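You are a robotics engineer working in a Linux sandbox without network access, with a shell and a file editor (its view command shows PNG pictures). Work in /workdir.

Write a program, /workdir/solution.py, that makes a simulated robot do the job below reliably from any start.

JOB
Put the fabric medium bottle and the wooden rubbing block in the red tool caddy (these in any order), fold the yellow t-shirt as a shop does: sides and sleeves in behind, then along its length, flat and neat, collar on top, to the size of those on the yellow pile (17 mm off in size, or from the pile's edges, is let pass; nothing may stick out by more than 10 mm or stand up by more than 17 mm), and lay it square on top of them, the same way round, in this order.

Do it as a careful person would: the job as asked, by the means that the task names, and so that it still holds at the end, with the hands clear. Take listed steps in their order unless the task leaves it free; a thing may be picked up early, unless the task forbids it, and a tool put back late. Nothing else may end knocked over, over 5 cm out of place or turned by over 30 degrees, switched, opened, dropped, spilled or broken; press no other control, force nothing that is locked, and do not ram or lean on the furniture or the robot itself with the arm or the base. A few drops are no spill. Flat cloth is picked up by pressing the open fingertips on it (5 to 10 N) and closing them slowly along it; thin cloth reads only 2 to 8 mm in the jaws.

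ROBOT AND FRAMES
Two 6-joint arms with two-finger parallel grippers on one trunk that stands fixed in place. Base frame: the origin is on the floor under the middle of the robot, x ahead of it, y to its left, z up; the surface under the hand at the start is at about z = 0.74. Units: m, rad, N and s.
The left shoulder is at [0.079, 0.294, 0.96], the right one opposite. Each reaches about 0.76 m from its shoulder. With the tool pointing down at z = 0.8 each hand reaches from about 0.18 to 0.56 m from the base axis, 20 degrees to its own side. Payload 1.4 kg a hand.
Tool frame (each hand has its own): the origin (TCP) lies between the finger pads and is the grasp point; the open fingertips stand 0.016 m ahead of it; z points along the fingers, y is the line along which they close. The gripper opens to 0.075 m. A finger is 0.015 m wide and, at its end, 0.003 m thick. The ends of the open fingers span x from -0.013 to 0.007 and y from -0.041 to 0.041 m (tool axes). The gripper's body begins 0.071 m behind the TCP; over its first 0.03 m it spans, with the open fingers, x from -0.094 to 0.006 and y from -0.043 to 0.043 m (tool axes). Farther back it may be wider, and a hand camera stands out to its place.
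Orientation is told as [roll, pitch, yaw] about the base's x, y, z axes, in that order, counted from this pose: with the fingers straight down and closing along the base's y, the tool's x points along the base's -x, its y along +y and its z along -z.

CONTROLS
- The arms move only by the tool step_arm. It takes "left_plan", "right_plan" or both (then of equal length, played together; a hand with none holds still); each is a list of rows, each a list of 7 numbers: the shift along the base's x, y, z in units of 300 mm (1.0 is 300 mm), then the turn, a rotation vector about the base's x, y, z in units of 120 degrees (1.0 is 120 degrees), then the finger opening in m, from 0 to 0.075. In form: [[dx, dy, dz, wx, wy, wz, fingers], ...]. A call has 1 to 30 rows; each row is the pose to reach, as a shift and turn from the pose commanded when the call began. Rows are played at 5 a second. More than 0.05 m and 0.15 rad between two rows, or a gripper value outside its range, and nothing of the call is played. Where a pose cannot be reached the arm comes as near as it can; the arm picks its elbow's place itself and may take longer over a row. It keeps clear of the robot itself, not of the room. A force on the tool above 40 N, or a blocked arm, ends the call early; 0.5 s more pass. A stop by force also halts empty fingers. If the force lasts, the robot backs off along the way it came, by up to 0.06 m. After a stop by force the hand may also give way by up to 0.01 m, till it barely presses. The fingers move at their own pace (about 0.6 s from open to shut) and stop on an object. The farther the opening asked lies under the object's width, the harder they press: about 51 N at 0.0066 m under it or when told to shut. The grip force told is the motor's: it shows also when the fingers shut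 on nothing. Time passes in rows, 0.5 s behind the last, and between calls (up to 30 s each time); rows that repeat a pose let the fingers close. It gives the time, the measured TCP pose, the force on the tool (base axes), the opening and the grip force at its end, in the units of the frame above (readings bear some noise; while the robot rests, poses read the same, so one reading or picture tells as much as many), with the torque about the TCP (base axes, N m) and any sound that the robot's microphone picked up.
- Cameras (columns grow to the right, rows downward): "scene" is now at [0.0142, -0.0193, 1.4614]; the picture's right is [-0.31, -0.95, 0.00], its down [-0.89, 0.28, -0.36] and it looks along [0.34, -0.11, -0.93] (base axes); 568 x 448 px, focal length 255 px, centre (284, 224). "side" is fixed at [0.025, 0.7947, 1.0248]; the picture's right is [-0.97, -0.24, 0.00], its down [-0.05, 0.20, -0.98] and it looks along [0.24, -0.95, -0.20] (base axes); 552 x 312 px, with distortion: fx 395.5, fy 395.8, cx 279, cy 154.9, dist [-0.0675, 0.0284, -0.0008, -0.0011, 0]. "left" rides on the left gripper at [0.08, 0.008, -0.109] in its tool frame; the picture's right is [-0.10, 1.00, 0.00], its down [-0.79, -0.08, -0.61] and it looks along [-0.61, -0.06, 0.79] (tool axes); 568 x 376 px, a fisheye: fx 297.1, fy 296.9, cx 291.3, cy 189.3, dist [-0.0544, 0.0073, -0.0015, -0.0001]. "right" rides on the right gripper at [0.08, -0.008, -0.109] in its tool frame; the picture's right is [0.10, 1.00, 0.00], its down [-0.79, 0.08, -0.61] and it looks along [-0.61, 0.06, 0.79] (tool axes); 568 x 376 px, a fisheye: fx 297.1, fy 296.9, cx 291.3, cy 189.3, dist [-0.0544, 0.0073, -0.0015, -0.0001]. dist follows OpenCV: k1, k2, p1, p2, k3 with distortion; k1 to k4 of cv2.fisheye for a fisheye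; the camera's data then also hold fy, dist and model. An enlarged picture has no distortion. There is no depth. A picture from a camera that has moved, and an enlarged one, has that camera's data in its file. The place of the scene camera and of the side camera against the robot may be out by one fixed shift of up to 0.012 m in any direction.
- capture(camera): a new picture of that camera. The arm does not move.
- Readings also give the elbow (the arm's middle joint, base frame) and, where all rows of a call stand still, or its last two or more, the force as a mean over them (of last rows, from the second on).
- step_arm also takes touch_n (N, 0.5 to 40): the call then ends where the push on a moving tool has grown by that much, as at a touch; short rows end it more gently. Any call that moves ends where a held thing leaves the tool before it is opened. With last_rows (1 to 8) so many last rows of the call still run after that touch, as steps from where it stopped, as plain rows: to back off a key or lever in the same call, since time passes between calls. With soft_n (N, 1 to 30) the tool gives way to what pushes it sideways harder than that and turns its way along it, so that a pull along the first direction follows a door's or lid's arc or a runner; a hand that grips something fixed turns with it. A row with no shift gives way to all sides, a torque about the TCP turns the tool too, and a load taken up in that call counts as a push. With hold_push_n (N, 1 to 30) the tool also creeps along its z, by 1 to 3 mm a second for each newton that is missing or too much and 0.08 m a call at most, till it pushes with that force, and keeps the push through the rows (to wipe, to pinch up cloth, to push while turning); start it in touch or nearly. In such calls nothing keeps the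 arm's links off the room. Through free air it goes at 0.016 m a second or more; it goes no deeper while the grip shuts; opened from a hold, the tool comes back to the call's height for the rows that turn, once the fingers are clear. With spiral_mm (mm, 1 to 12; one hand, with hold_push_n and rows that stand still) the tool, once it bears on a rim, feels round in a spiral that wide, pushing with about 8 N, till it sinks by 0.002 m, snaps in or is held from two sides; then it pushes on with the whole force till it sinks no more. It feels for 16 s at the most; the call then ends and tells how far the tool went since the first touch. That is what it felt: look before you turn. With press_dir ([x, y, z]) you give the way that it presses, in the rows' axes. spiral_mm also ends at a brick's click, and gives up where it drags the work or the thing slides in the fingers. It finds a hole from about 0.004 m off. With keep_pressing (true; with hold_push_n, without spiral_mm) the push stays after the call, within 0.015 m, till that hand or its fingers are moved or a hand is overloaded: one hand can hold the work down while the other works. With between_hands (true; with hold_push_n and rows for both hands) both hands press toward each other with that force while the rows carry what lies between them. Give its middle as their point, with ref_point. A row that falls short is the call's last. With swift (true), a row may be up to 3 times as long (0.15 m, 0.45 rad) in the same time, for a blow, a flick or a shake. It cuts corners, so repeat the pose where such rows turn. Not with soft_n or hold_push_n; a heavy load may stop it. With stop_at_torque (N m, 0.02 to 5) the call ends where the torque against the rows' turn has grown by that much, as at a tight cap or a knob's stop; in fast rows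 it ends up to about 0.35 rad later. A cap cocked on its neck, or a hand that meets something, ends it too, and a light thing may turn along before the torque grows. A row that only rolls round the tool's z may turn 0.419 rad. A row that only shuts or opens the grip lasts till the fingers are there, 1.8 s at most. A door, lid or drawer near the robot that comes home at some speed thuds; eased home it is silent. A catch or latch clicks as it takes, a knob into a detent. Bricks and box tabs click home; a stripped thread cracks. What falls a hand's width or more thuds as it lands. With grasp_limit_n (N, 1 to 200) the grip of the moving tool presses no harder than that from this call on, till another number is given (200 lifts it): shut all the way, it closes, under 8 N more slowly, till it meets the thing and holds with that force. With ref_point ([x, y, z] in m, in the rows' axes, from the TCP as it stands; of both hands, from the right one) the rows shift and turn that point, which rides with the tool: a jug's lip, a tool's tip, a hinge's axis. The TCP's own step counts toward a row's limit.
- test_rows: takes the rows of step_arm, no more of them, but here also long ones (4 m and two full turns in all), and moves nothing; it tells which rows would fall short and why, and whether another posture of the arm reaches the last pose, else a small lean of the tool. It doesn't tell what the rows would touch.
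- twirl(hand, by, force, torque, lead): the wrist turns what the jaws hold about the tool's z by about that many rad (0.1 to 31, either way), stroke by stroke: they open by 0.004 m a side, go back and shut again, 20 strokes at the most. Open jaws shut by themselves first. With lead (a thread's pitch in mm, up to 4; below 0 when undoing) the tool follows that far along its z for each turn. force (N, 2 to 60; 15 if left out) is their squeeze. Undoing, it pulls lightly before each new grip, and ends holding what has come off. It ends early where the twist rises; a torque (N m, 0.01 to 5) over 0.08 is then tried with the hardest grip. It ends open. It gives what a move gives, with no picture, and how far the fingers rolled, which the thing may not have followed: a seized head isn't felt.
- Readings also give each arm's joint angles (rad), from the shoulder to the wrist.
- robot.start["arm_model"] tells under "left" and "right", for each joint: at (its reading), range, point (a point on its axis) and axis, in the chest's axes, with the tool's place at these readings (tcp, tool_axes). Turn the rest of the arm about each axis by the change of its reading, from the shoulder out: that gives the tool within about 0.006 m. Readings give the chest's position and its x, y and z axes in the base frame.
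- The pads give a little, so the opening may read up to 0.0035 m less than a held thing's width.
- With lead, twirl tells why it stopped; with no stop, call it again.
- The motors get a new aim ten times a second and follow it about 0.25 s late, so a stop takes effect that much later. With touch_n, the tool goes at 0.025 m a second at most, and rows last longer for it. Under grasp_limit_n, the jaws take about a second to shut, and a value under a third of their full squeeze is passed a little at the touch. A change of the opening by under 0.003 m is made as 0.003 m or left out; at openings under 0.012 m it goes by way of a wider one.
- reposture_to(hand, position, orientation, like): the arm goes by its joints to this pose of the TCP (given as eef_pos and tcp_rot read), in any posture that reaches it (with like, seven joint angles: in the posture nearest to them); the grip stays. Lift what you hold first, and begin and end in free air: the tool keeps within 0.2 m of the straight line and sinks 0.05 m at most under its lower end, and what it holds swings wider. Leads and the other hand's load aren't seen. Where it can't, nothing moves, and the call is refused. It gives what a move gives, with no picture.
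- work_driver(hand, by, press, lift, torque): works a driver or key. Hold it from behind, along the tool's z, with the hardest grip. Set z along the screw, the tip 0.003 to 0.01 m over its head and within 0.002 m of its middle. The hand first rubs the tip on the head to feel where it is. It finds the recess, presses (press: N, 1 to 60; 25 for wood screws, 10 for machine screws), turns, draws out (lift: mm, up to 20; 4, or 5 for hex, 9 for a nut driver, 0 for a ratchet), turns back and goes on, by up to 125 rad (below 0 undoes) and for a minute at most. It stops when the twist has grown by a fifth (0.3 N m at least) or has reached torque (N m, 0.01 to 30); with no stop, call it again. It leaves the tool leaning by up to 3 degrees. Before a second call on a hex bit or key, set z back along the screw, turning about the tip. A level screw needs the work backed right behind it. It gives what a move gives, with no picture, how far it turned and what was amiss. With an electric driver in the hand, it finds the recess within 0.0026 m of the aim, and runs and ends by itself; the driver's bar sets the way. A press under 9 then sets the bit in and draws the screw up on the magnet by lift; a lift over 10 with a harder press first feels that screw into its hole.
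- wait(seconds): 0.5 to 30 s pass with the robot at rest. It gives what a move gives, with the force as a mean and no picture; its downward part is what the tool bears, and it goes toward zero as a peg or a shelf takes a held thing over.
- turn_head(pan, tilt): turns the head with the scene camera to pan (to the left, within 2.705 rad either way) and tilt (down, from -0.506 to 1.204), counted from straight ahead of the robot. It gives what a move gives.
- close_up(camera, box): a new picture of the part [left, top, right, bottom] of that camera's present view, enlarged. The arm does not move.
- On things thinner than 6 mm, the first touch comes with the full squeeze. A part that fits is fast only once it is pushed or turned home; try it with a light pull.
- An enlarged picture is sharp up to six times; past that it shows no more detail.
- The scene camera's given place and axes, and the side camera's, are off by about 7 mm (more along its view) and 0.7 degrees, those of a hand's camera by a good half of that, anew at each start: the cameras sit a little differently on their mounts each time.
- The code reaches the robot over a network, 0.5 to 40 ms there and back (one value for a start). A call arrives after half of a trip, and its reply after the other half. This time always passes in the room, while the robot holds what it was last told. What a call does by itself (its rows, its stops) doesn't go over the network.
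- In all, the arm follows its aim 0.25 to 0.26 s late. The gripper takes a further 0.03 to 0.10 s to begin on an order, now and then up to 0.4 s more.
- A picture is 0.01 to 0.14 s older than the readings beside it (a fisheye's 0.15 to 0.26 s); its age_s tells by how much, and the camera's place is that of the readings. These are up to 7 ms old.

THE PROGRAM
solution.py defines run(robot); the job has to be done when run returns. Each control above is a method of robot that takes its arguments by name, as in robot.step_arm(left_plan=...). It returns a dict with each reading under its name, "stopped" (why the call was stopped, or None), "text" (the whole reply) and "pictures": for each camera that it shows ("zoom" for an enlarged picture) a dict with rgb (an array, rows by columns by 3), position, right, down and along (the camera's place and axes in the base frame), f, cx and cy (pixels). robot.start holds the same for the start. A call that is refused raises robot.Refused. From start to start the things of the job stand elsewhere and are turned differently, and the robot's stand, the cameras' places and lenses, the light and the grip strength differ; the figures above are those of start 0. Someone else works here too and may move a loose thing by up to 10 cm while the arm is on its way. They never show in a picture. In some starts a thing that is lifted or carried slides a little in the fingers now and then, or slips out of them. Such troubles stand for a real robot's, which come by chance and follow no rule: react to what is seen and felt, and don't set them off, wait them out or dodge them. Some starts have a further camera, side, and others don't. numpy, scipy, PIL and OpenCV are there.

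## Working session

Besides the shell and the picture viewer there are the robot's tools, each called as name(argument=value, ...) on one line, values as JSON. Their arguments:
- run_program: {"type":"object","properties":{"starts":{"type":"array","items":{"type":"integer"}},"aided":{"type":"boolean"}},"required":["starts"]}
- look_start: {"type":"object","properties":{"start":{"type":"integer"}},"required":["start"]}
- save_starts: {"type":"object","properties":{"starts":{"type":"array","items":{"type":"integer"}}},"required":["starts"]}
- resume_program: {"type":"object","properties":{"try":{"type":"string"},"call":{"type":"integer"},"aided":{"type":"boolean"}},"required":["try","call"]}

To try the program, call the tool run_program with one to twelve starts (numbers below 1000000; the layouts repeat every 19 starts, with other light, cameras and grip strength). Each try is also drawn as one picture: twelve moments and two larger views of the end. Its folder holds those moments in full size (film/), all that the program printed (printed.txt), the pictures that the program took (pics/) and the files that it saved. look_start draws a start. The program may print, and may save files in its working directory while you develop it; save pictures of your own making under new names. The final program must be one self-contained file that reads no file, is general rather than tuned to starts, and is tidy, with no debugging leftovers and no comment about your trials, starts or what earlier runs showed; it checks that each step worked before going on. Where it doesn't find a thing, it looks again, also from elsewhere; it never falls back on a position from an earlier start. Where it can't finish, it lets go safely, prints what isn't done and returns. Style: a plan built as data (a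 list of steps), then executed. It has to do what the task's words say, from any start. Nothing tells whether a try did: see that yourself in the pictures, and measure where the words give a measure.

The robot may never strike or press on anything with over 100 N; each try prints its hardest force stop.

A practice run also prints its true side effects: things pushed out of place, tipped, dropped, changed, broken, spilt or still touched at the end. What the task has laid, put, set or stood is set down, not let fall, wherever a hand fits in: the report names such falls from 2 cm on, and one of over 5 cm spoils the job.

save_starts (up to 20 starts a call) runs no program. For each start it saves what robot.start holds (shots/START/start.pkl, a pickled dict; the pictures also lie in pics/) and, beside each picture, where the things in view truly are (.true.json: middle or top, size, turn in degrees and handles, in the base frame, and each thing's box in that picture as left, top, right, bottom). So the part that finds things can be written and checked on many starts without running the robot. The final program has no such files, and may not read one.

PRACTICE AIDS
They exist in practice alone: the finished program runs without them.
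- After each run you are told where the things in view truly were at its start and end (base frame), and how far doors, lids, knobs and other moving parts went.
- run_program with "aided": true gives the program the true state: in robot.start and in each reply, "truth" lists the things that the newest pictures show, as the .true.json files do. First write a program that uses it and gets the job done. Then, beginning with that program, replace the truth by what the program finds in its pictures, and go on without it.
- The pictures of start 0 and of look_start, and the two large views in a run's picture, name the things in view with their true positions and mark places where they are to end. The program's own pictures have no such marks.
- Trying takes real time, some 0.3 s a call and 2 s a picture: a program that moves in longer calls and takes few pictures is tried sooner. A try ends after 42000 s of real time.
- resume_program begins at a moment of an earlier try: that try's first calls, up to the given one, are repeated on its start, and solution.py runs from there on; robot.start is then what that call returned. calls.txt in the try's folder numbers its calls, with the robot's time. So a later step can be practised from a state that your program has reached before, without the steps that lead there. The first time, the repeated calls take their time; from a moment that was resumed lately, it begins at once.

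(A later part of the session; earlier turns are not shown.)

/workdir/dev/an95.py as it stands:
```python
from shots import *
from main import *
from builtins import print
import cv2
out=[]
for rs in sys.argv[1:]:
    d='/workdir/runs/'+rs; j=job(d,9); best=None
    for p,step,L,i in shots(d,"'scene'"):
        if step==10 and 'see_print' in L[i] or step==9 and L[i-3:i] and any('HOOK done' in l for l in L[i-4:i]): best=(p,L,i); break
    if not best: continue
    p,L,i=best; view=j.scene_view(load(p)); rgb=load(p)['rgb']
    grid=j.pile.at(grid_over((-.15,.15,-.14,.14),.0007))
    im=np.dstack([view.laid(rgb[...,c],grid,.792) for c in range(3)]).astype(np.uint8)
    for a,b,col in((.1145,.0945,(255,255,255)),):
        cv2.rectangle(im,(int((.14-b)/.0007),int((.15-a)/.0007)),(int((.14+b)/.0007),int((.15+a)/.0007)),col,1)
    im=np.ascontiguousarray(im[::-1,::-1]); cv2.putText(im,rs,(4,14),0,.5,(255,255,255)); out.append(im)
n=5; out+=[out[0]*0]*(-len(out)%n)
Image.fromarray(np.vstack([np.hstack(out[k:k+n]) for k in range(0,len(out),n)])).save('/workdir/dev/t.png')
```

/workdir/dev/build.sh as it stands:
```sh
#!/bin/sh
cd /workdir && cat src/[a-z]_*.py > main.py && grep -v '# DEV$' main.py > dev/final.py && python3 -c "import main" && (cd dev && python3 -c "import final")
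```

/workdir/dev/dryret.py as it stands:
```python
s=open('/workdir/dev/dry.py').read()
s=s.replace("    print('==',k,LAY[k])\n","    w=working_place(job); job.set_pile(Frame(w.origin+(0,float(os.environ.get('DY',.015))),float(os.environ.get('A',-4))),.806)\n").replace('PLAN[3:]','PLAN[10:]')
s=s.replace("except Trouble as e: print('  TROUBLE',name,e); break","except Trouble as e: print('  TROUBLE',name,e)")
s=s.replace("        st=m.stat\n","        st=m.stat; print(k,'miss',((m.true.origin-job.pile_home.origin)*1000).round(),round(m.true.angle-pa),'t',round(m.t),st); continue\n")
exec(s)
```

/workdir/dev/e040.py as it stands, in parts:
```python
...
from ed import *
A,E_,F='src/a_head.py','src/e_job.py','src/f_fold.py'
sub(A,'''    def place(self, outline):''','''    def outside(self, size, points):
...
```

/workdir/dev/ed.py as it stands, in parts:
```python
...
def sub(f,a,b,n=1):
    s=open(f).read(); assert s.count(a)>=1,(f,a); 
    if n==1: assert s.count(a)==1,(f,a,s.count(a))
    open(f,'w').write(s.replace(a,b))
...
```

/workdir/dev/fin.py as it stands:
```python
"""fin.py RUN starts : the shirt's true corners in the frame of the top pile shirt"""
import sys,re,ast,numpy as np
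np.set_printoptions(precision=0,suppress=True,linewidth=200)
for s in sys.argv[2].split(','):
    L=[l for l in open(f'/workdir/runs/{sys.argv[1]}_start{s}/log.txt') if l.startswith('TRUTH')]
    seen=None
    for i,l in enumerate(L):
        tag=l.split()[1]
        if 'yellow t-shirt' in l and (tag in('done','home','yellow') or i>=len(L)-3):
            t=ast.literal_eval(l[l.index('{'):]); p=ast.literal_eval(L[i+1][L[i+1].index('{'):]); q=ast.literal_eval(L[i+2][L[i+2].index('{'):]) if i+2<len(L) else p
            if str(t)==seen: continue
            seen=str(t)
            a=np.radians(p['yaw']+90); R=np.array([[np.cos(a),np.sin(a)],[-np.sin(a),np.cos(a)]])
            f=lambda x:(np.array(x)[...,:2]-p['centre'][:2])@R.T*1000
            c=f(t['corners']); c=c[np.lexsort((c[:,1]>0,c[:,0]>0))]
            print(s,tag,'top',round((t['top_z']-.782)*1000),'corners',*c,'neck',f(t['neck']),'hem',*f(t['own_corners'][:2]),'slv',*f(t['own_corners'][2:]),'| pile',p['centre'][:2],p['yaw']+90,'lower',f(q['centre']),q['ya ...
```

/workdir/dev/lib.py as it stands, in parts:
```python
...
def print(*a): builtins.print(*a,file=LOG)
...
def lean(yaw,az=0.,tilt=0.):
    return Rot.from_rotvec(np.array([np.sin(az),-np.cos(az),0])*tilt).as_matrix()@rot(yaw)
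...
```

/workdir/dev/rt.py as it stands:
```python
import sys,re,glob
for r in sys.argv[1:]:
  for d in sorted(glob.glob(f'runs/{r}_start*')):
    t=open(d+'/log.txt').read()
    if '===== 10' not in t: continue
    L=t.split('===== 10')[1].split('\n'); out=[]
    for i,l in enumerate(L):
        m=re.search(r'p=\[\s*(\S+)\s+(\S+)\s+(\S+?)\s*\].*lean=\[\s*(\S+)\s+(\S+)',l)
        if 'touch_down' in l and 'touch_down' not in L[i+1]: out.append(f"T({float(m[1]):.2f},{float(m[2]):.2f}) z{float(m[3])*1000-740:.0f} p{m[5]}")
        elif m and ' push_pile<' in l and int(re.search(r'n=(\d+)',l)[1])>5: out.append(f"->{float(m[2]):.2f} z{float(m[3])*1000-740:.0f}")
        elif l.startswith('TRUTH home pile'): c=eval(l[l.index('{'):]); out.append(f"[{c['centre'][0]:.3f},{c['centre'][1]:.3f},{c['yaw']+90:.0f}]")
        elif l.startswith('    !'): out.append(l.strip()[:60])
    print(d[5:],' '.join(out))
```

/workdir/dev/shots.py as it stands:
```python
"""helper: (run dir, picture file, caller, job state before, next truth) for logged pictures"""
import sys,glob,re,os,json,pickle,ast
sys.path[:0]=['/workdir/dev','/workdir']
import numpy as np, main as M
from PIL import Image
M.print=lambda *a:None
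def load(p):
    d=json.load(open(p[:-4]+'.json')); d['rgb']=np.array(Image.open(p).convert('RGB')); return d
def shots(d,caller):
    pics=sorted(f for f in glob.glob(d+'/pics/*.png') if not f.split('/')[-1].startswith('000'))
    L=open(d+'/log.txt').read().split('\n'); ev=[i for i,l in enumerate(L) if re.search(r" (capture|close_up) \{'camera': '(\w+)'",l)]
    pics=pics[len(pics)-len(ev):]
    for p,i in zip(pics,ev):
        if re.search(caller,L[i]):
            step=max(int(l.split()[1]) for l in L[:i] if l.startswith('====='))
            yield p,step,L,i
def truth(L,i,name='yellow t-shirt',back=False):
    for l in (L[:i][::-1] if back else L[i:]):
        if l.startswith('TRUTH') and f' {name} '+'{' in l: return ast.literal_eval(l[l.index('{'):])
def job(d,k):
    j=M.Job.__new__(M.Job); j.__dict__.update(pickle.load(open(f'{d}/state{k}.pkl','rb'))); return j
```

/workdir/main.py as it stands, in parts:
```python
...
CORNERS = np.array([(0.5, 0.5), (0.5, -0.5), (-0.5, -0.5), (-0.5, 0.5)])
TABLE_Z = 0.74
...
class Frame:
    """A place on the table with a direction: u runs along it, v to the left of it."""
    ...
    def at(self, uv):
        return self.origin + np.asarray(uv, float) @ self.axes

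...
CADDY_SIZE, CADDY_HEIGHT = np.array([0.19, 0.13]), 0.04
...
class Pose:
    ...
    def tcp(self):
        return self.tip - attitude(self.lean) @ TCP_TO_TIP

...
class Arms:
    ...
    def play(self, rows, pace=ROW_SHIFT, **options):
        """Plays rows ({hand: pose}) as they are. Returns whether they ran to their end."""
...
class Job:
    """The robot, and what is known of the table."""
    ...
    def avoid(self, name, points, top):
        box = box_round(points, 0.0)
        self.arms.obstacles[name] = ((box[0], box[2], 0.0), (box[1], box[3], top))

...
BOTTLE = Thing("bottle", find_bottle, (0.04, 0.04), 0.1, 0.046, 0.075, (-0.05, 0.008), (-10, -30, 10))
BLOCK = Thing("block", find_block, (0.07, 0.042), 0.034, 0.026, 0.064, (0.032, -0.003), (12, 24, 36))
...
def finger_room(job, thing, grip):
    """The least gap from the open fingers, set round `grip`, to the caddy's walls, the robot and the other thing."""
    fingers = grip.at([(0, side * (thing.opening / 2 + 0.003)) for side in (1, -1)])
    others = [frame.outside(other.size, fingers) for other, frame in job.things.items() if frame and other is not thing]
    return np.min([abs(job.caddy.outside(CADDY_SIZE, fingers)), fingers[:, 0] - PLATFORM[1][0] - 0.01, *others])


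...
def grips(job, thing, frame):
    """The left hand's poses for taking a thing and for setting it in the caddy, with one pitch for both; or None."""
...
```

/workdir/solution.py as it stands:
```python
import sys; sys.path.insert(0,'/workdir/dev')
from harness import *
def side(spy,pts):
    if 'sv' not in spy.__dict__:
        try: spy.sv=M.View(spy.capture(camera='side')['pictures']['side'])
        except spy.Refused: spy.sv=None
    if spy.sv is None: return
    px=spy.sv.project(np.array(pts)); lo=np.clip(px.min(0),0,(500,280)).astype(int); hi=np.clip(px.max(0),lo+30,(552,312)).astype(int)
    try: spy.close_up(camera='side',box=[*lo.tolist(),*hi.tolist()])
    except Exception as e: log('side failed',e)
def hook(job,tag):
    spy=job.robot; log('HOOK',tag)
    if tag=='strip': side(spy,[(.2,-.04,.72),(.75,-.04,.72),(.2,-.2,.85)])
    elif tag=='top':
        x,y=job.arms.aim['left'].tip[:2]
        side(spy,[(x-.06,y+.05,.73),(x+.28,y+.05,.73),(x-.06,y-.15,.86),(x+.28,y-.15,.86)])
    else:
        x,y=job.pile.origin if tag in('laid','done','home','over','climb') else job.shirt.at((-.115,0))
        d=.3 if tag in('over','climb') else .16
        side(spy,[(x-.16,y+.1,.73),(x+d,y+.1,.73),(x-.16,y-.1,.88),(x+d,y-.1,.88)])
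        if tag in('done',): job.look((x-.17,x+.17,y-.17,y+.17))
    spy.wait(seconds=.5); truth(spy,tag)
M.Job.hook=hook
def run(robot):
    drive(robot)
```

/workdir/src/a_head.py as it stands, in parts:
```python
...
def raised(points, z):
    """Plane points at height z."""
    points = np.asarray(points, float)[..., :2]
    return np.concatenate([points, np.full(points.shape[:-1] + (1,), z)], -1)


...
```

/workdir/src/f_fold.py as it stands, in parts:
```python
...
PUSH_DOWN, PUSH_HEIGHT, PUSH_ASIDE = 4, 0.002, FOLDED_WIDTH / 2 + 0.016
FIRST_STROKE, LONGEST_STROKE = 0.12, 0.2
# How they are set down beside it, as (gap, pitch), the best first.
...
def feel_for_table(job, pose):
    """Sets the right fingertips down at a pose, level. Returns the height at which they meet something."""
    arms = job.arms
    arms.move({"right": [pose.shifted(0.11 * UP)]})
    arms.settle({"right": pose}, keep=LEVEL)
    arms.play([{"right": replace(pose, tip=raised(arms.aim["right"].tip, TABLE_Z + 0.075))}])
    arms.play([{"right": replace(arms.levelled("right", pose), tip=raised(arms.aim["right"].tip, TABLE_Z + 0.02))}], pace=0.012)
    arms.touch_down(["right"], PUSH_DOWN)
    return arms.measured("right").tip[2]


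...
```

```bash
cd /workdir && echo "action=survey" >> dev/dry_stubs.py && python3 dev/dryret.py; python3 dev/dryret.py -p 14 17 9
```

```text
0 miss [ 1. -1.] -2 t 57 {'slackL': 0.17, 'slackR': 0.006, 'gap': 0.189, 'room': 0.027, 'turn': 0}
1 miss [-1.  0.] 3 t 60 {'slackL': 0.17, 'slackR': 0.011, 'gap': 0.179, 'room': 0.029, 'turn': 0}
2 miss [-2. -1.] -7 t 79 {'slackL': 0.17, 'slackR': 0.03, 'gap': 0.25, 'room': 0.017, 'turn': 0}
3 miss [ 0. -2.] -15 t 58 {'slackL': 0.17, 'slackR': 0.007, 'gap': 0.189, 'room': 0.036, 'turn': 0}
4 miss [-4. -1.] 6 t 59 {'slackL': 0.17, 'slackR': 0.014, 'gap': 0.172, 'room': 0.031, 'turn': 0}
5 miss [-1. -2.] 2 t 59 {'slackL': 0.17, 'slackR': 0.007, 'gap': 0.18, 'room': 0.028, 'turn': 0}
6 miss [-1. -1.] 2 t 59 {'slackL': 0.17, 'slackR': 0.009, 'gap': 0.179, 'room': 0.041, 'turn': 0}
7 miss [-1.  1.] 3 t 60 {'slackL': 0.17, 'slackR': 0.012, 'gap': 0.178, 'room': 0.03, 'turn': 0}
8 miss [-1. -1.] -6 t 60 {'slackL': 0.17, 'slackR': 0.036, 'gap': 0.205, 'room': 0.02, 'turn': 0}
9 miss [-2. -1.] 4 t 82 {'slackL': 0.17, 'slackR': 0.014, 'gap': 0.172, 'room': 0.031, 'turn': 0}
10 miss [-1. -2.] 2 t 58 {'slackL': 0.17, 'slackR': 0.013, 'gap': 0.187, 'room': 0.034, 'turn': 0}
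11 miss [-0. -2.] -8 t 59 {'slackL': 0.17, 'slackR': 0.044, 'gap': 0.225, 'room': 0.029, 'turn': 0}
12 miss [-0. -2.] -8 t 58 {'slackL': 0.17, 'slackR': 0.048, 'gap': 0.226, 'room': 0.032, 'turn': 0}
13 miss [-3.  1.] 5 t 63 {'slackL': 0.17, 'slackR': 0.014, 'gap': 0.172, 'room': 0.031, 'turn': 0}
14 miss [-4. -1.] 6 t 82 {'slackL': 0.17, 'slackR': 0.022, 'gap': 0.244, 'room': 0.016, 'turn': 0}
15 miss [-1.  4.] 3 t 59 {'slackL': 0.17, 'slackR': 0.037, 'gap': 0.224, 'room': 0.031, 'turn': 0}
16 miss [-1. -2.] 2 t 59 {'slackL': 0.17, 'slackR': 0.008, 'gap': 0.179, 'room': 0.044, 'turn': 0}
17 miss [-0. -2.] -13 t 74 {'slackL': 0.17, 'slackR': 0.047, 'gap': 0.226, 'room': 0.033, 'turn': 0}
18 miss [-2. -2.] 3 t 58 {'slackL': 0.17, 'slackR': 0.01, 'gap': 0.179, 'room': 0.049, 'turn': 0}
98 miss [-10.  -4.] -5 t 83 {'slackL': 0.17, 'slackR': 0.0, 'gap': 0.188, 'room': 0.031, 'turn': 0}
99 miss [-7. -1.] 7 t 82 {'slackL': 0.17, 'slackR': 0.022, 'gap': 0.244, 'room': 0.016, 'turn': 0}
      pile [ 0.357 -0.135] -4 thought [ 0.357 -0.135] -4
      start [-0.019  0.126] [86.  8.  0.] rim -0.002
      pile [ 0.366 -0.256] 13 thought [ 0.345 -0.259] 13
      start [-0.009  0.142] [103.  -8.   0.] rim 0.074
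      pile [ 0.412 -0.394] 24 thought [ 0.401 -0.396] 24
      start [0.012 0.142] [114.  -8.   0.] rim 0.208
      pile [ 0.462 -0.527] 16 thought [ 0.474 -0.521] 16
      start [0.029 0.142] [106.  -8.   0.] rim 0.335
      pile [ 0.479 -0.67 ] -4 thought [ 0.51  -0.669] -4
14 miss [-4. -1.] 6 t 82 {'slackL': 0.17, 'slackR': 0.022, 'gap': 0.244, 'room': 0.016, 'turn': 0}
      pile [ 0.357 -0.107] -4 thought [ 0.357 -0.107] -4
      start [0.003 0.126] [86.  4.  0.] rim 0.009
      pile [ 0.35  -0.229] -2 thought [ 0.353 -0.227] -2
      start [0.004 0.142] [88. -8.  0.] rim 0.099
      pile [ 0.345 -0.37 ] -2 thought [ 0.349 -0.368] -2
      start [0.007 0.142] [88. -8.  0.] rim 0.241
      pile [ 0.338 -0.51 ] -4 thought [ 0.346 -0.508] -4
      start [0.01  0.142] [86. -8.  0.] rim 0.379
      pile [ 0.324 -0.646] -8 thought [ 0.335 -0.645] -8
17 miss [-0. -2.] -13 t 74 {'slackL': 0.17, 'slackR': 0.047, 'gap': 0.226, 'room': 0.033, 'turn': 0}
      pile [ 0.358 -0.083] -4 thought [ 0.358 -0.083] -4
      start [-0.019  0.142] [86. -4.  0.] rim 0.013
      pile [ 0.367 -0.204] 13 thought [ 0.346 -0.207] 13
      start [-0.01   0.142] [103.  -8.   0.] rim 0.130
      pile [ 0.41  -0.333] 25 thought [ 0.399 -0.336] 25
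      start [0.008 0.142] [115.  -8.   0.] rim 0.251
      pile [ 0.464 -0.458] 22 thought [ 0.471 -0.453] 22
      start [0.027 0.142] [112.  -8.   0.] rim 0.367
      pile [ 0.496 -0.588] 5 thought [ 0.525 -0.583] 5
9 miss [-2. -1.] 4 t 82 {'slackL': 0.17, 'slackR': 0.014, 'gap': 0.172, 'room': 0.031, 'turn': 0}
```

```bash
cd /workdir && python3 - <<'E'
import sys; sys.path.insert(0,'dev')
from ed import *
F='src/f_fold.py'
sub(F,'''    arms.play([{"right": replace(pose, tip=raised(arms.aim["right"].tip, TABLE_Z + 0.075))}])
''','')
sub(F,'TABLE_Z + 0.02))}], pace=0.012)','TABLE_Z + 0.02))}], pace=0.015)')
sub(F,'FIRST_STROKE, LONGEST_STROKE = 0.12, 0.2','FIRST_STROKE, LONGEST_STROKE = 0.12, 0.21')
E
sh dev/build.sh; (for e in "C=.15 OFF=-.01 A=-8" "C=.08 OFF=.02 A=4"; do echo $e; env $e python3 dev/dryret.py 0 2 3 4 9 13 14 15 17 | cut -c1-75; done) & (for e in "C=.15 OFF=.02 A=-8 DY=.03" "C=.17 OFF=0 A=-4"; do env $e python3 dev/dryret.py 0 2 3 4 9 13 14 15 17 | cut -c1-75 > /tmp/o_$$; echo $e; cat /tmp/o_$$; done) > /tmp/o2; wait; cat /tmp/o2
```

```text
C=.15 OFF=-.01 A=-8
0 miss [-1. -2.] -2 t 56 {'slackL': 0.17, 'slackR': 0.019, 'gap': 0.198, 'r
2 miss [-4. -1.] -7 t 77 {'slackL': 0.17, 'slackR': 0.029, 'gap': 0.25, 'ro
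3 miss [-1. -2.] -14 t 57 {'slackL': 0.17, 'slackR': 0.019, 'gap': 0.198, '
4 miss [-12.  -6.] 10 t 58 {'slackL': 0.17, 'slackR': 0.021, 'gap': 0.187, 
9 miss [-6.  1.] 7 t 62 {'slackL': 0.17, 'slackR': 0.021, 'gap': 0.187, 'ro
13 miss [-19. -11.] 9 t 60 {'slackL': 0.17, 'slackR': 0.021, 'gap': 0.187, 
14 miss [-18.  -5.] 9 t 79 {'slackL': 0.17, 'slackR': 0.022, 'gap': 0.247, 
15 miss [-2.  4.] 4 t 57 {'slackL': 0.17, 'slackR': 0.037, 'gap': 0.224, 'r
17 miss [-1. -2.] -13 t 57 {'slackL': 0.17, 'slackR': 0.044, 'gap': 0.228, 
C=.08 OFF=.02 A=4
0 miss [ 2. -1.] -3 t 56 {'slackL': 0.17, 'slackR': 0.018, 'gap': 0.181, 'r
2 miss [ 0. -2.] -7 t 77 {'slackL': 0.17, 'slackR': 0.031, 'gap': 0.175, 'r
3 miss [ 1. -2.] -15 t 57 {'slackL': 0.17, 'slackR': 0.019, 'gap': 0.181, '
4 miss [-2. -1.] 4 t 58 {'slackL': 0.17, 'slackR': 0.022, 'gap': 0.157, 'ro
9 miss [-1.  2.] 2 t 62 {'slackL': 0.17, 'slackR': 0.023, 'gap': 0.163, 'ro
13 miss [-1.  0.] 3 t 61 {'slackL': 0.17, 'slackR': 0.025, 'gap': 0.162, 'r
14 miss [-1. -0.] 3 t 80 {'slackL': 0.17, 'slackR': 0.022, 'gap': 0.175, 'r
15 miss [-0.  2.] 3 t 58 {'slackL': 0.17, 'slackR': 0.037, 'gap': 0.218, 'r
17 miss [ 0. -3.] -14 t 57 {'slackL': 0.17, 'slackR': 0.055, 'gap': 0.224, 
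C=.15 OFF=.02 A=-8 DY=.03
0 miss [ 1. -2.] -2 t 56 {'slackL': 0.17, 'slackR': 0.016, 'gap': 0.193, 'r
2 miss [-0. -3.] -6 t 77 {'slackL': 0.17, 'slackR': 0.029, 'gap': 0.239, 'r
3 miss [ 0. -2.] -14 t 56 {'slackL': 0.17, 'slackR': 0.016, 'gap': 0.193, '
4 miss [-1. -2.] 9 t 58 {'slackL': 0.17, 'slackR': 0.018, 'gap': 0.18, 'roo
9 miss [-0.  3.] 5 t 62 {'slackL': 0.17, 'slackR': 0.018, 'gap': 0.18, 'roo
13 miss [-3. -1.] 7 t 61 {'slackL': 0.17, 'slackR': 0.018, 'gap': 0.18, 'ro
14 miss [-1. -4.] 9 t 80 {'slackL': 0.17, 'slackR': 0.022, 'gap': 0.236, 'r
15 miss [2. 2.] 5 t 58 {'slackL': 0.17, 'slackR': 0.037, 'gap': 0.199, 'roo
17 miss [ 0. -2.] -13 t 73 {'slackL': 0.17, 'slackR': 0.047, 'gap': 0.227, 
C=.17 OFF=0 A=-4
0 miss [-0. -2.] -2 t 56 {'slackL': 0.17, 'slackR': 0.015, 'gap': 0.19, 'ro
2 miss [-1. -2.] -7 t 77 {'slackL': 0.17, 'slackR': 0.029, 'gap': 0.25, 'ro
3 miss [-0. -2.] -15 t 56 {'slackL': 0.17, 'slackR': 0.016, 'gap': 0.19, 'r
4 miss [-4. -3.] 8 t 58 {'slackL': 0.17, 'slackR': 0.022, 'gap': 0.172, 'ro
9 miss [-3.  2.] 5 t 62 {'slackL': 0.17, 'slackR': 0.022, 'gap': 0.172, 'ro
13 miss [-8. -5.] 9 t 61 {'slackL': 0.17, 'slackR': 0.022, 'gap': 0.172, 'r
14 miss [-8. -5.] 7 t 80 {'slackL': 0.17, 'slackR': 0.0, 'gap': 0.244, 'roo
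15 miss [-0.  3.] 4 t 57 {'slackL': 0.17, 'slackR': 0.037, 'gap': 0.224, 'r
17 miss [-0. -2.] -13 t 57 {'slackL': 0.17, 'slackR': 0.047, 'gap': 0.226, 
```

```bash
cd /workdir && ls shots | tr '\n' ' '; ls dev | tr '\n' ' '; cat shots/3/pics/*scene.true.json | head -c 1500
```

```text
0 1 10 11 12 13 14 15 16 17 18 2 3 4 5 6 7 8 9 __pycache__ an1.py an10.py an11.py an12.py an13.py an14.py an15.py an16.py an17.py an2.py an20.py an21.py an22.py an23.py an24.py an25.py an3.py an30.py an31.py an32.py an33.py an4.py an40.py an41.py an42.py an43.py an44.py an45.py an5.py an50.py an51.py an52.py an6.py an60.py an61.py an62.py an63.py an64.py an7.py an70.py an71.py an72.py an73.py an74.py an75.py an76.py an8.py an80.py an9.py an90.py an91.py an92.py an93.py an94.py an95.py an96.py an97.py an98.py build.sh cal.pkl cam.py dry.py dry_stubs.py dryret.py e039.py e040.py ed.py errs.pkl fin.py final.py grid.py harness.py hk.py kin.py kin0.py kv.py lg.sh lib.py m_a.png m_b.png main_018.py main_021.py mock.py mont.py om.py pk.py rt.py see.py sheet.py shots.py sol019.py sol025.py sol027.py sol028.py sol031.py sol032.py sol034.py sol035.py sol036.py sol037.py sol038.py sol039.py src_021 src_026 src_027 src_031 src_033 src_034 src_035 src_036 src_037 src_038 src_039 src_old t.png t1.png t_print.py tr.py zo.py {"time_s": 0.0, "things": [{"name": "fabric medium bottle", "centre": [0.197, 0.044, 0.79], "size": [0.04, 0.04, 0.1], "yaw": -120.0, "tilt": 0, "foot_top_z": [0.74, 0.84], "box": [229, 292, 249, 311]}, {"name": "tool caddy", "top": [0.348, 0.195, 0.744], "size": [0.124, 0.184], "yaw": -90.0}, {"name": "wooden rubbing block", "centre": [0.294, 0.024, 0.757], "size": [0.042, 0.07, 0.034], "yaw": -115.0, "tilt": 0, "foot_top_z": [0.74, 0.774], "box": [228, 253, 249, 282]}, {"name": "yellow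 t-shirt", "centre": [0.424, -0.19, 0.742], "corners": [[0.193, -0.023, 0.742], [0.193, -0.356, 0.742], [0.539, -0.442, 0.743], [0.539, 0.062, 0.743]], "top_z": 0.748, "own_corners": [[0.193, -0.023, 0.742], [0.193, -0.356, 0.742], [0.539, -0.442, 0.743], [0.539, 0.062, 0.743]], "lies_open": 1.0, "neck": [0.627, -0.19, 0.742], "box": [206, 156, 381, 299]}, {"name": "red tool caddy", "centre": [0.348, 0.195, 0.76], "size": [0.13, 0.19, 0.04], "yaw": -90.0, "tilt": 0, "foot_top_z": [0.74, 0.78], "box": [141, 229, 203, 311]}, {"name": "folded yellow t-shirt", "centre": [0.321, -0.572, 0.771], "size": [0.189, 0.229, 0.021], "yaw": -76.0, "tilt": 0, "foot_top_z": [0.761, 0.782], "box": [386, 165, 416, 217]}, {"name": "folded yellow t-shirt", "centre": [0.331, -0.559, 0.75], "size": [0.189, 0.229, 0.021], "yaw": -78.0, "tilt": 0, "foot_top_z": [0.738, 0.762], "box": [381, 169, 416, 225]}]}
```

```bash
cd /workdir && cat > dev/grips.py <<'E'
import sys,json,glob,pickle; sys.path[:0]=['/workdir/dev','/workdir']
import numpy as np, main as M
from main import *
np.set_printoptions(precision=3,suppress=True,linewidth=190)
class R: start=pickle.load(open('/workdir/shots/0/start.pkl','rb'))
for k in range(19):
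    T={t['name']:t for t in json.load(open(glob.glob(f'/workdir/shots/{k}/pics/*scene.true.json')[0]))['things']}
    if not all(n in T for n in('fabric medium bottle','wooden rubbing block','red tool caddy')): print(k,'missing'); continue
    job=Job(R); fr=lambda n:Frame(np.array(T[n]['centre'][:2]),(T[n]['yaw']+180)%180-90)
    job.caddy=fr('red tool caddy'); job.avoid('caddy',job.caddy.at(CORNERS*CADDY_SIZE),.78)
    job.things={BOTTLE:fr('fabric medium bottle'),BLOCK:fr('wooden rubbing block')}
    out=[]
    for th in(BOTTLE,BLOCK):
        f=job.things[th]; g=grips(job,th,f)
        out.append(f"{f.origin} "+(f"{np.round(g[0].lean)} {np.round(g[1].lean)} room {finger_room(job,th,Frame(g[0].tcp[:2],g[0].lean[0]))*1000:.0f}" if g else 'NONE'))
        job.things[th]=Frame(job.caddy.at(th.place),job.caddy.angle+12)
        if th is BOTTLE: job.avoid('bottle',job.things[th].at(CORNERS*.024),.844)
    g=grips(job,BLOCK,job.things[BLOCK]); out.append(str(g and np.round(g[0].lean)))
    print(k,round(job.caddy.angle),' | '.join(out))
E
python3 dev/grips.py; python3 dev/dry.py -q 0 2 8 11 13 17 2>&1 | cut -c1-200
```

```text
0 0 [0.211 0.114] [4. 0. 0.] [-10.   0.   0.] room 20 | [0.313 0.108] [16.  0.  0.] [12.  0.  0.] room 38 | [12.  0.  0.]
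1 0 [0.267 0.031] [-37.   0.   0.] [-10.   0.   0.] room 55 | [0.437 0.059] [44.  0.  0.] [12.  0.  0.] room 46 | [12.  0.  0.]
2 0 [ 0.3   -0.044] [-39.   0.   0.] [-10.   0.   0.] room 51 | [ 0.458 -0.025] [-22.  12.   0.] [24. 12.  0.] room 23 | [12.  0.  0.]
3 0 [0.197 0.044] [-3.  0.  0.] [-10.   0.   0.] room 7 | [0.294 0.024] [-25.   0.   0.] [12.  0.  0.] room 74 | [12.  0.  0.]
4 0 [0.442 0.109] [-19.   0.   0.] [-10.   0.   0.] room 33 | [0.563 0.14 ] [ 7. 16.  0.] [24. 16.  0.] room 8 | [12.  2.  0.]
5 0 [0.242 0.024] [-40.   0.   0.] [-10.   0.   0.] room 28 | [0.387 0.066] [41.  0.  0.] [12.  0.  0.] room 38 | [12.  0.  0.]
6 0 [0.325 0.129] [-53.   0.   0.] [-10.   0.   0.] room 27 | [0.465 0.129] [31.  0.  0.] [12.  0.  0.] room 21 | [12.  0.  0.]
7 0 [0.397 0.075] [-44.   0.   0.] [-10.   0.   0.] room 26 | [0.487 0.021] [38. 10.  0.] [24. 10.  0.] room 81 | [12.  0.  0.]
8 0 [0.376 0.038] [-68.   0.   0.] [-10.   0.   0.] room 27 | [0.529 0.032] [ 1. 20.  0.] [24. 20.  0.] room 13 | [12.  0.  0.]
9 0 [0.438 0.046] [-24.   0.   0.] [-10.   0.   0.] room 42 | [0.526 0.044] [-5. 16.  0.] [24. 16.  0.] room 51 | [12.  4.  0.]
10 0 [0.328 0.014] [-33.   0.   0.] [-10.   0.   0.] room 48 | [0.43  0.013] [19.  0.  0.] [12.  0.  0.] room 84 | [12.  0.  0.]
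11 0 [ 0.247 -0.004] [-41.   0.   0.] [-10.   0.   0.] room 32 | [0.406 0.013] [27.  0.  0.] [12.  0.  0.] room 36 | [12.  0.  0.]
12 0 [0.248 0.003] [-40.   0.   0.] [-10.   0.   0.] room 34 | [ 0.365 -0.035] [11.  0.  0.] [12.  0.  0.] room 81 | [12.  0.  0.]
13 0 [0.375 0.123] [-11.   0.   0.] [-10.   0.   0.] room 27 | [0.545 0.115] [21. 14.  0.] [24. 14.  0.] room 32 | [12.  2.  0.]
14 0 [ 0.364 -0.038] [-34.   0.   0.] [-10.   0.   0.] room 34 | [ 0.527 -0.011] [-4. 24.  0.] [12. 24.  0.] room 8 | [12.  0.  0.]
15 0 [0.348 0.028] [-50.   0.   0.] [-10.   0.   0.] room 26 | [ 0.374 -0.037] [-8.  0.  0.] [12.  0.  0.] room 82 | [12.  0.  0.]
16 0 [0.33  0.092] [-26.   0.   0.] [-10.   0.   0.] room 36 | [0.419 0.131] [3. 0. 0.] [12.  0.  0.] room 14 | [12.  0.  0.]
17 0 [ 0.247 -0.006] [-41.   0.   0.] [-10.   0.   0.] room 32 | [0.443 0.043] [0. 0. 0.] [12.  0.  0.] room 7 | [12.  0.  0.]
18 0 [0.271 0.187] [-70.   0.   0.] [-10.   0.   0.] room 29 | [0.315 0.126] [-4.  0.  0.] [12.  0.  0.] room 69 | [12.  0.  0.]
== 0 (0.193, -0.14, 0.338, -0.506, 10)
== 2 (0.293, -0.29, 0.425, -0.682, 3)
  push_shirt_out  t=20 cpu=0.6 {'slackL': 0.022, 'slackR': 0.036, 'gap': 0.024, 'room': -0.01, 'turn': 0}
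== 8 (0.293, -0.24, 0.416, -0.618, 8)
== 11 (0.243, -0.24, 0.406, -0.611, 10)
  push_shirt_out  t=20 cpu=0.6 {'slackL': 0.023, 'slackR': 0.036, 'gap': 0.017, 'room': -0.008, 'turn': 0}
== 13 (0.343, -0.14, 0.501, -0.533, 5)
== 17 (0.193, -0.24, 0.324, -0.644, 5)
  push_shirt_out  t=20 cpu=0.6 {'slackL': 0.023, 'slackR': 0.036, 'gap': 0.025, 'room': -0.008, 'turn': 0}
```

```bash
cd /workdir && python3 dev/dry.py -q -w -l 11 17 2 2>&1 | cut -c1-200 | head -40
```

```text
== 11 (0.243, -0.24, 0.406, -0.611, 10)
    fold_length left [ 0.488 -0.082] [-88.584  35.65 ]
    push_shirt_out left [ 0.563 -0.065] [-76.  44.]
      worst push_shirt_out (-0.007, 'left', 'caddy', 1) [ 0.329 -0.076  0.748]
      worst push_shirt_out (-0.008, 'left', 'caddy', 1) [ 0.535 -0.064  0.748]
  push_shirt_out  t=20 cpu=0.6 {'slackL': 0.023, 'slackR': 0.036, 'gap': 0.017, 'room': -0.008, 'turn': 0}
    lay_on_pile left [ 0.514 -0.056] [-94.  44.]
== 17 (0.193, -0.24, 0.324, -0.644, 5)
    fold_length left [ 0.488 -0.082] [-88.584  43.65 ]
    push_shirt_out left [ 0.563 -0.065] [-76.  44.]
      worst push_shirt_out (-0.005, 'left', 'caddy', 1) [ 0.453 -0.068  0.748]
      worst push_shirt_out (-0.008, 'left', 'caddy', 1) [ 0.466 -0.067  0.748]
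  push_shirt_out  t=20 cpu=0.6 {'slackL': 0.023, 'slackR': 0.036, 'gap': 0.025, 'room': -0.008, 'turn': 0}
    lay_on_pile left [ 0.514 -0.056] [-88.  44.]
== 2 (0.293, -0.29, 0.425, -0.682, 3)
    fold_length left [ 0.496 -0.082] [-82.184  31.89 ]
    push_shirt_out left [ 0.563 -0.093] [-88.  44.]
      worst push_shirt_out (-0.01, 'left', 'caddy', 1) [ 0.348 -0.077  0.748]
      worst push_shirt_out (-0.008, 'left', 'caddy', 1) [ 0.563 -0.091  0.742]
  push_shirt_out  t=20 cpu=0.6 {'slackL': 0.022, 'slackR': 0.036, 'gap': 0.024, 'room': -0.01, 'turn': 0}
    lay_on_pile left [ 0.514 -0.084] [-70.  32.]
```

```bash
cd /workdir && cp -r src dev/src_040 && cp solution.py dev/sol040.py
```

```text
(no output)
```

run_program(starts=[78,74,66,49,60,80], aided=true)

```text
start 78: the program ran to its end; ended at 152 s after 134 calls; force stops 0; side effects: none; picture: runs/040_start78/film.png
truly, at the start (base frame, m): fabric medium bottle middle [0.3, -0.044, 0.79], turned -109.0 degrees; tool caddy top [0.448, 0.095, 0.744], turned -90.0 degrees; wooden rubbing block middle [0.458, -0.025, 0.757], turned -112.0 degrees; yellow t-shirt middle [0.524, -0.29, 0.742], its own corners (two of the hem, then the upper outer ends) [[0.293, -0.123, 0.742], [0.293, -0.456, 0.742], [0.639, -0.542, 0.743], [0.639, -0.038, 0.743]], the middle of its top edge [0.727, -0.29, 0.742], 100% lying open; title plaque middle [0.568, 0.575, 0.767], turned -90.0 degrees; flank fin middle [0.628, 0.524, 0.771], turned -90.0 degrees; little crown middle [0.628, 0.625, 0.771], turned -90.0 degrees; winder middle [0.688, 0.53, 0.774], turned -90.0 degrees; slotted board middle [0.658, 0.575, 0.752], turned -90.0 degrees; red tool caddy middle [0.448, 0.095, 0.76], turned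 -90.0 degrees; flank fin middle [0.688, 0.619, 0.771], turned -90.0 degrees; tail fin middle [0.748, 0.521, 0.78], turned -90.0 degrees
truly, at the end (base frame, m): fabric medium bottle middle [0.409, 0.095, 0.794], turned -77.0 degrees; tool caddy top [0.448, 0.095, 0.744], turned -90.0 degrees; wooden rubbing block middle [0.482, 0.092, 0.761], turned -66.0 degrees; yellow t-shirt middle [0.484, -0.225, 0.743], its own corners (two of the hem, then the upper outer ends) [[0.275, -0.047, 0.742], [0.258, -0.377, 0.742], [0.59, -0.476, 0.743], [0.593, 0.013, 0.741]], the middle of its top edge [0.678, -0.237, 0.742], 97% lying open; title plaque middle [0.568, 0.575, 0.767], turned -90.0 degrees
FAILED at 3 Trouble('the fingers get no hold on the shirt')

start 74: the program ran to its end; ended at 384 s after 338 calls; force stops 0; side effects: none; picture: runs/040_start74/film.png
truly, at the start (base frame, m): fabric medium bottle middle [0.247, -0.006, 0.79], turned -114.0 degrees; tool caddy top [0.348, 0.145, 0.744], turned -90.0 degrees; wooden rubbing block middle [0.443, 0.043, 0.757], turned -90.0 degrees; yellow t-shirt middle [0.424, -0.24, 0.742], its own corners (two of the hem, then the upper outer ends) [[0.193, -0.073, 0.742], [0.193, -0.406, 0.742], [0.539, -0.492, 0.743], [0.539, 0.012, 0.743]], the middle of its top edge [0.627, -0.24, 0.742], 100% lying open; red tool caddy middle [0.348, 0.145, 0.76], turned -90.0 degrees
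truly, at the end (base frame, m): fabric medium bottle middle [0.304, 0.155, 0.794], turned -87.0 degrees; tool caddy top [0.348, 0.147, 0.744], turned -89.0 degrees; wooden rubbing block middle [0.394, 0.147, 0.761], turned -78.0 degrees; yellow t-shirt middle [0.287, -0.643, 0.792], its own corners (two of the hem, then the upper outer ends) [[0.391, -0.616, 0.791], [0.383, -0.68, 0.792], [0.34, -0.598, 0.791], [0.32, -0.692, 0.795]], the middle of its top edge [0.394, -0.667, 0.79], 28% lying open; flank fin middle [0.528, 0.574, 0.771], turned -90.0 degrees; title plaque middle [0.468, 0.625, 0.767], turned -90.0 degrees

start 66: the program ran to its end; ended at 384 s after 351 calls; force stops 0; side effects: none; picture: runs/040_start66/film.png
truly, at the start (base frame, m): fabric medium bottle middle [0.438, 0.046, 0.79], turned -65.0 degrees; tool caddy top [0.498, 0.195, 0.744], turned -90.0 degrees; wooden rubbing block middle [0.526, 0.044, 0.757], turned -95.0 degrees; yellow t-shirt middle [0.574, -0.19, 0.742], its own corners (two of the hem, then the upper outer ends) [[0.343, -0.023, 0.742], [0.343, -0.356, 0.742], [0.689, -0.442, 0.743], [0.689, 0.062, 0.743]], the middle of its top edge [0.777, -0.19, 0.742], 100% lying open; red tool caddy middle [0.498, 0.195, 0.76], turned -90.0 degrees
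truly, at the end (base frame, m): fabric medium bottle middle [0.448, 0.189, 0.794], turned -53.0 degrees; tool caddy top [0.498, 0.195, 0.744], turned -90.0 degrees; wooden rubbing block middle [0.523, 0.178, 0.761], turned -69.0 degrees; yellow t-shirt middle [0.488, -0.574, 0.791], its own corners (two of the hem, then the upper outer ends) [[0.591, -0.486, 0.791], [0.59, -0.635, 0.789], [0.529, -0.553, 0.787], [0.525, -0.621, 0.802]], the middle of its top edge [0.595, -0.568, 0.79], 29% lying open

start 49: the program ran to its end; ended at 355 s after 310 calls; force stops 0; side effects: none; picture: runs/040_start49/film.png
truly, at the start (base frame, m): fabric medium bottle middle [0.247, -0.004, 0.79], turned -87.0 degrees; tool caddy top [0.398, 0.145, 0.744], turned -90.0 degrees; wooden rubbing block middle [0.406, 0.013, 0.757], turned -63.0 degrees; yellow t-shirt middle [0.474, -0.24, 0.742], its own corners (two of the hem, then the upper outer ends) [[0.243, -0.073, 0.742], [0.243, -0.406, 0.742], [0.589, -0.492, 0.743], [0.589, 0.012, 0.743]], the middle of its top edge [0.677, -0.24, 0.742], 100% lying open; red tool caddy middle [0.398, 0.145, 0.76], turned -90.0 degrees; folded yellow t-shirt middle [0.406, -0.611, 0.771], turned -80.0 degrees; folded yellow t-shirt middle [0.417, -0.599, 0.75], turned -82.0 degrees
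truly, at the end (base frame, m): fabric medium bottle middle [0.352, 0.155, 0.794], turned -55.0 degrees; tool caddy top [0.398, 0.145, 0.744], turned -90.0 degrees; wooden rubbing block middle [0.441, 0.141, 0.761], turned -76.0 degrees; yellow t-shirt middle [0.372, -0.605, 0.793], its own corners (two of the hem, then the upper outer ends) [[0.459, -0.581, 0.792], [0.467, -0.633, 0.791], [0.413, -0.547, 0.791], [0.414, -0.651, 0.795]], the middle of its top edge [0.485, -0.594, 0.783], 28% lying open; title plaque middle [0.518, 0.625, 0.767], turned -90.0 degrees; flank fin middle [0.578, 0.574, 0.771], turned -90.0 degrees

start 60: the program ran to its end; ended at 361 s after 320 calls; force stops 0; side effects: none; picture: runs/040_start60/film.png
truly, at the start (base frame, m): fabric medium bottle middle [0.197, 0.044, 0.79], turned -120.0 degrees; tool caddy top [0.348, 0.195, 0.744], turned -90.0 degrees; wooden rubbing block middle [0.294, 0.024, 0.757], turned -115.0 degrees; yellow t-shirt middle [0.424, -0.19, 0.742], its own corners (two of the hem, then the upper outer ends) [[0.193, -0.023, 0.742], [0.193, -0.356, 0.742], [0.539, -0.442, 0.743], [0.539, 0.062, 0.743]], the middle of its top edge [0.627, -0.19, 0.742], 100% lying open; red tool caddy middle [0.348, 0.195, 0.76], turned -90.0 degrees
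truly, at the end (base frame, m): fabric medium bottle middle [0.311, 0.194, 0.794], turned -128.0 degrees; tool caddy top [0.349, 0.192, 0.744], turned -91.0 degrees; wooden rubbing block middle [0.397, 0.185, 0.761], turned -79.0 degrees; yellow t-shirt middle [0.3, -0.551, 0.791], its own corners (two of the hem, then the upper outer ends) [[0.384, -0.481, 0.792], [0.397, -0.57, 0.792], [0.359, -0.502, 0.788], [0.337, -0.593, 0.799]], the middle of its top edge [0.411, -0.557, 0.786], 29% lying open; flank fin middle [0.528, 0.624, 0.771], turned -90.0 degrees; red tool caddy middle [0.349, 0.192, 0.76], turned -91.0 degrees

start 80: the program ran to its end; ended at 337 s after 286 calls; force stops 0; side effects: none; picture: runs/040_start80/film.png
truly, at the start (base frame, m): fabric medium bottle middle [0.442, 0.109, 0.79], turned -67.0 degrees; tool caddy top [0.498, 0.245, 0.744], turned -90.0 degrees; wooden rubbing block middle [0.563, 0.14, 0.757], turned -83.0 degrees; yellow t-shirt middle [0.574, -0.14, 0.742], its own corners (two of the hem, then the upper outer ends) [[0.343, 0.027, 0.742], [0.343, -0.306, 0.742], [0.689, -0.392, 0.743], [0.689, 0.113, 0.743]], the middle of its top edge [0.777, -0.14, 0.742], 100% lying open; red tool caddy middle [0.498, 0.245, 0.76], turned -90.0 degrees
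truly, at the end (base frame, m): fabric medium bottle middle [0.454, 0.253, 0.794], turned -57.0 degrees; tool caddy top [0.498, 0.245, 0.744], turned -90.0 degrees; wooden rubbing block middle [0.539, 0.243, 0.761], turned -63.0 degrees; yellow t-shirt middle [0.414, -0.463, 0.791], its own corners (two of the hem, then the upper outer ends) [[0.487, -0.384, 0.79], [0.512, -0.502, 0.79], [0.462, -0.406, 0.788], [0.458, -0.515, 0.795]], the middle of its top edge [0.534, -0.467, 0.783], 31% lying open; red tool caddy middle [0.498, 0.245, 0.76], turned -90.0 degrees
```

```bash
cd /workdir; python3 dev/rt.py 040 | cut -c1-330; python3 dev/fin.py 040 74,66,49,60,80 | grep done | cut -c1-200; cd dev; python3 an98.py 040; sed -i 's/03\[5-9\]/040/' an97.py; python3 an97.py | tail -6; python3 an95.py 040_start74 040_start66 040_start49 040_start60 040_start80
```

```text
040_start49 T(0.35,0.03) z0 p4 ->-0.11 z3 [0.345,-0.216,3] [0.357,-0.211,0] T(0.34,-0.07) z-0 p-8 ->-0.30 z0 [0.370,-0.408,11] [0.382,-0.397,8] T(0.35,-0.26) z-0 p-8 ->-0.50 z8 [0.390,-0.605,0] [0.401,-0.603,-3]
040_start60 T(0.37,0.04) z4 p-4 ->-0.11 z4 [0.352,-0.209,-9] [0.363,-0.210,-12] T(0.37,-0.07) z2 p-8 ->-0.28 z4 [0.328,-0.386,-8] [0.339,-0.387,-11] T(0.34,-0.25) z-0 p-8 ->-0.46 z5 [0.317,-0.564,2] [0.328,-0.556,-1]
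040_start66 T(0.35,0.06) z4 p-4 ->-0.10 z4 [0.362,-0.197,13] [0.373,-0.184,10] T(0.33,-0.07) z2 p-9 ->-0.31 z2 [0.432,-0.391,29] [0.438,-0.386,26] T(0.39,-0.27) z0 p-8 ->-0.48 z6 [0.500,-0.583,6] [0.513,-0.573,4]
040_start74 T(0.36,0.03) z1 p4 ->-0.10 z4 [0.342,-0.220,-5] [0.351,-0.223,-8] T(0.36,-0.07) z0 p-8 ->-0.24 z2 [0.324,-0.356,-5] [0.334,-0.360,-8] T(0.34,-0.20) z-1 p-8 ->-0.37 z1 [0.311,-0.497,0] [0.322,-0.495,-3] T(0.32,-0.34) z-3 p-8 ->-0.52 z3 [0.297,-0.638,-11] [0.308,-0.641,-15]
040_start80 T(0.34,0.06) z2 p-4 ->-0.10 z3 [0.349,-0.195,9] [0.361,-0.182,7] T(0.31,-0.06) z0 p-8 ->-0.25 z3 [0.386,-0.331,23] [0.394,-0.324,22] T(0.35,-0.20) z-0 p-8 ->-0.37 z4 [0.426,-0.470,5] [0.438,-0.458,4]
74 done top 27 corners [-106.  -96.] [-113.   73.] [  93. -108.] [83. 97.] neck [101. -10.] hem [88. 39.] [ 92. -25.] slv [34. 46.] [ 32. -50.] | pile [0.348, -0.102] 1.0 lower [10.  2.] -3.0
66 done top 34 corners [-109.  -72.] [-105.   99.] [  62. -113.] [ 94. 107.] neck [95.  2.] hem [101.  85.] [ 82. -62.] slv [32. 26.] [ 20. -41.] | pile [0.359, -0.071] -2.0 lower [10.  0.] -3.0
49 done top 28 corners [-117.  -80.] [-121.   76.] [ 94. -87.] [ 71. 107.] neck [94. 11.] hem [69. 24.] [ 77. -29.] slv [24. 58.] [ 24. -46.] | pile [0.345, -0.102] -3.0 lower [10. -0.] -3.0
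60 done top 28 corners [-105.  -76.] [-124.   94.] [ 88. -94.] [ 74. 111.] neck [94.  3.] hem [70. 81.] [79. -9.] slv [45. 61.] [ 19. -30.] | pile [0.362, -0.091] -2.0 lower [10.  1.] -2.0
80 done top 27 corners [-108.  -81.] [-118.   94.] [100. -97.] [97. 91.] neck [108.  -6.] hem [68. 80.] [ 83. -39.] slv [42. 60.] [ 30. -49.] | pile [0.347, -0.076] -3.0 lower [11.  1.] -2.0
040_49  L11 hem 168 sh 187 own [ 25. -14.  63. -46.] nk  -4 | Lturn z 160 dy 214 | R x 619 z 168 dy 241 [-10.  30.   0.] span 363  folded 179 187 slv  58 -49 done 156 195 slv  52 -52
040_60  L3 hem 176 sh 189 own [ 54. -30.  59. -43.] nk  -3 | Lturn z 163 dy 212 | R x 623 z 172 dy 240 [-7. 32.  0.] span 375  folded 173 192 slv  54 -43 done 169 205 slv  52 -39
040_66  L9 hem 203 sh 198 own [ 37. -69.  31. -47.] nk  10 | Lturn z 164 dy 207 | R x 677 z 180 dy 236 [-9. 41.  0.] span 371  folded 178 197 slv  29 -46 done 171 222 slv  25 -44
040_74  L17 hem 160 sh 192 own [ 18. -10.  59. -47.] nk  -7 | Lturn z 165 dy 211 | R x 624 z 177 dy 241 [-10.  29.   0.] span 367  folded 174 194 slv  54 -46 done 169 204 slv  54 -42
040_80  L4 hem 185 sh 176 own [ 41. -40.  67. -46.] nk   1 | Lturn z 164 dy 212 | R x 685 z 177 dy 242 [-10.  44.   0.] span 385  folded 174 184 slv  60 -49 done 174 188 slv  61 -49
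040_start66   strip seen  -4.0 true  -3.1 | Lskew   11 p 47 r  1 w 4.8 Fz  8.6 | Rskew   -4 r  3 w 6.1 Fz  9.4 | du 11.6 end yaw -97 79 dx  14 | top  -6.9 foldline  -9.2 SKEW  -2.3
040_start66   strip seen  -4.0 true  -3.1 | Lskew   11 p 47 r  1 w 4.8 Fz  8.6 | Rskew   -4 r  3 w 6.1 Fz  9.4 | du 11.6 end yaw -97 79 dx  14 | top  -6.9 foldline  -9.2 SKEW  -2.3
040_start74   strip seen  -5.9 true  -5.8 | Lskew    6 p 45 r -3 w 5.6 Fz  9.2 | Rskew   -3 r  0 w 6.1 Fz  9.8 | du  7.5 end yaw -99 79 dx   9 | top   2.2 foldline   0.9 SKEW  -1.3
040_start74   strip seen  -5.9 true  -5.8 | Lskew    6 p 45 r -3 w 5.6 Fz  9.2 | Rskew   -3 r  0 w 6.1 Fz  9.8 | du  7.5 end yaw -99 79 dx   9 | top   2.2 foldline   0.9 SKEW  -1.3
040_start80   strip seen  -4.4 true  -4.7 | Lskew   12 p 46 r  4 w 6.7 Fz  9.2 | Rskew   -4 r  2 w 5.1 Fz  8.7 | du 10.7 end yaw -97 79 dx  12 | top  -3.7 foldline   2.4 SKEW   6.1
040_start80   strip seen  -4.4 true  -4.7 | Lskew   12 p 46 r  4 w 6.7 Fz  9.2 | Rskew   -4 r  2 w 5.1 Fz  8.7 | du 10.7 end yaw -97 79 dx  12 | top  -3.7 foldline   2.4 SKEW   6.1
```

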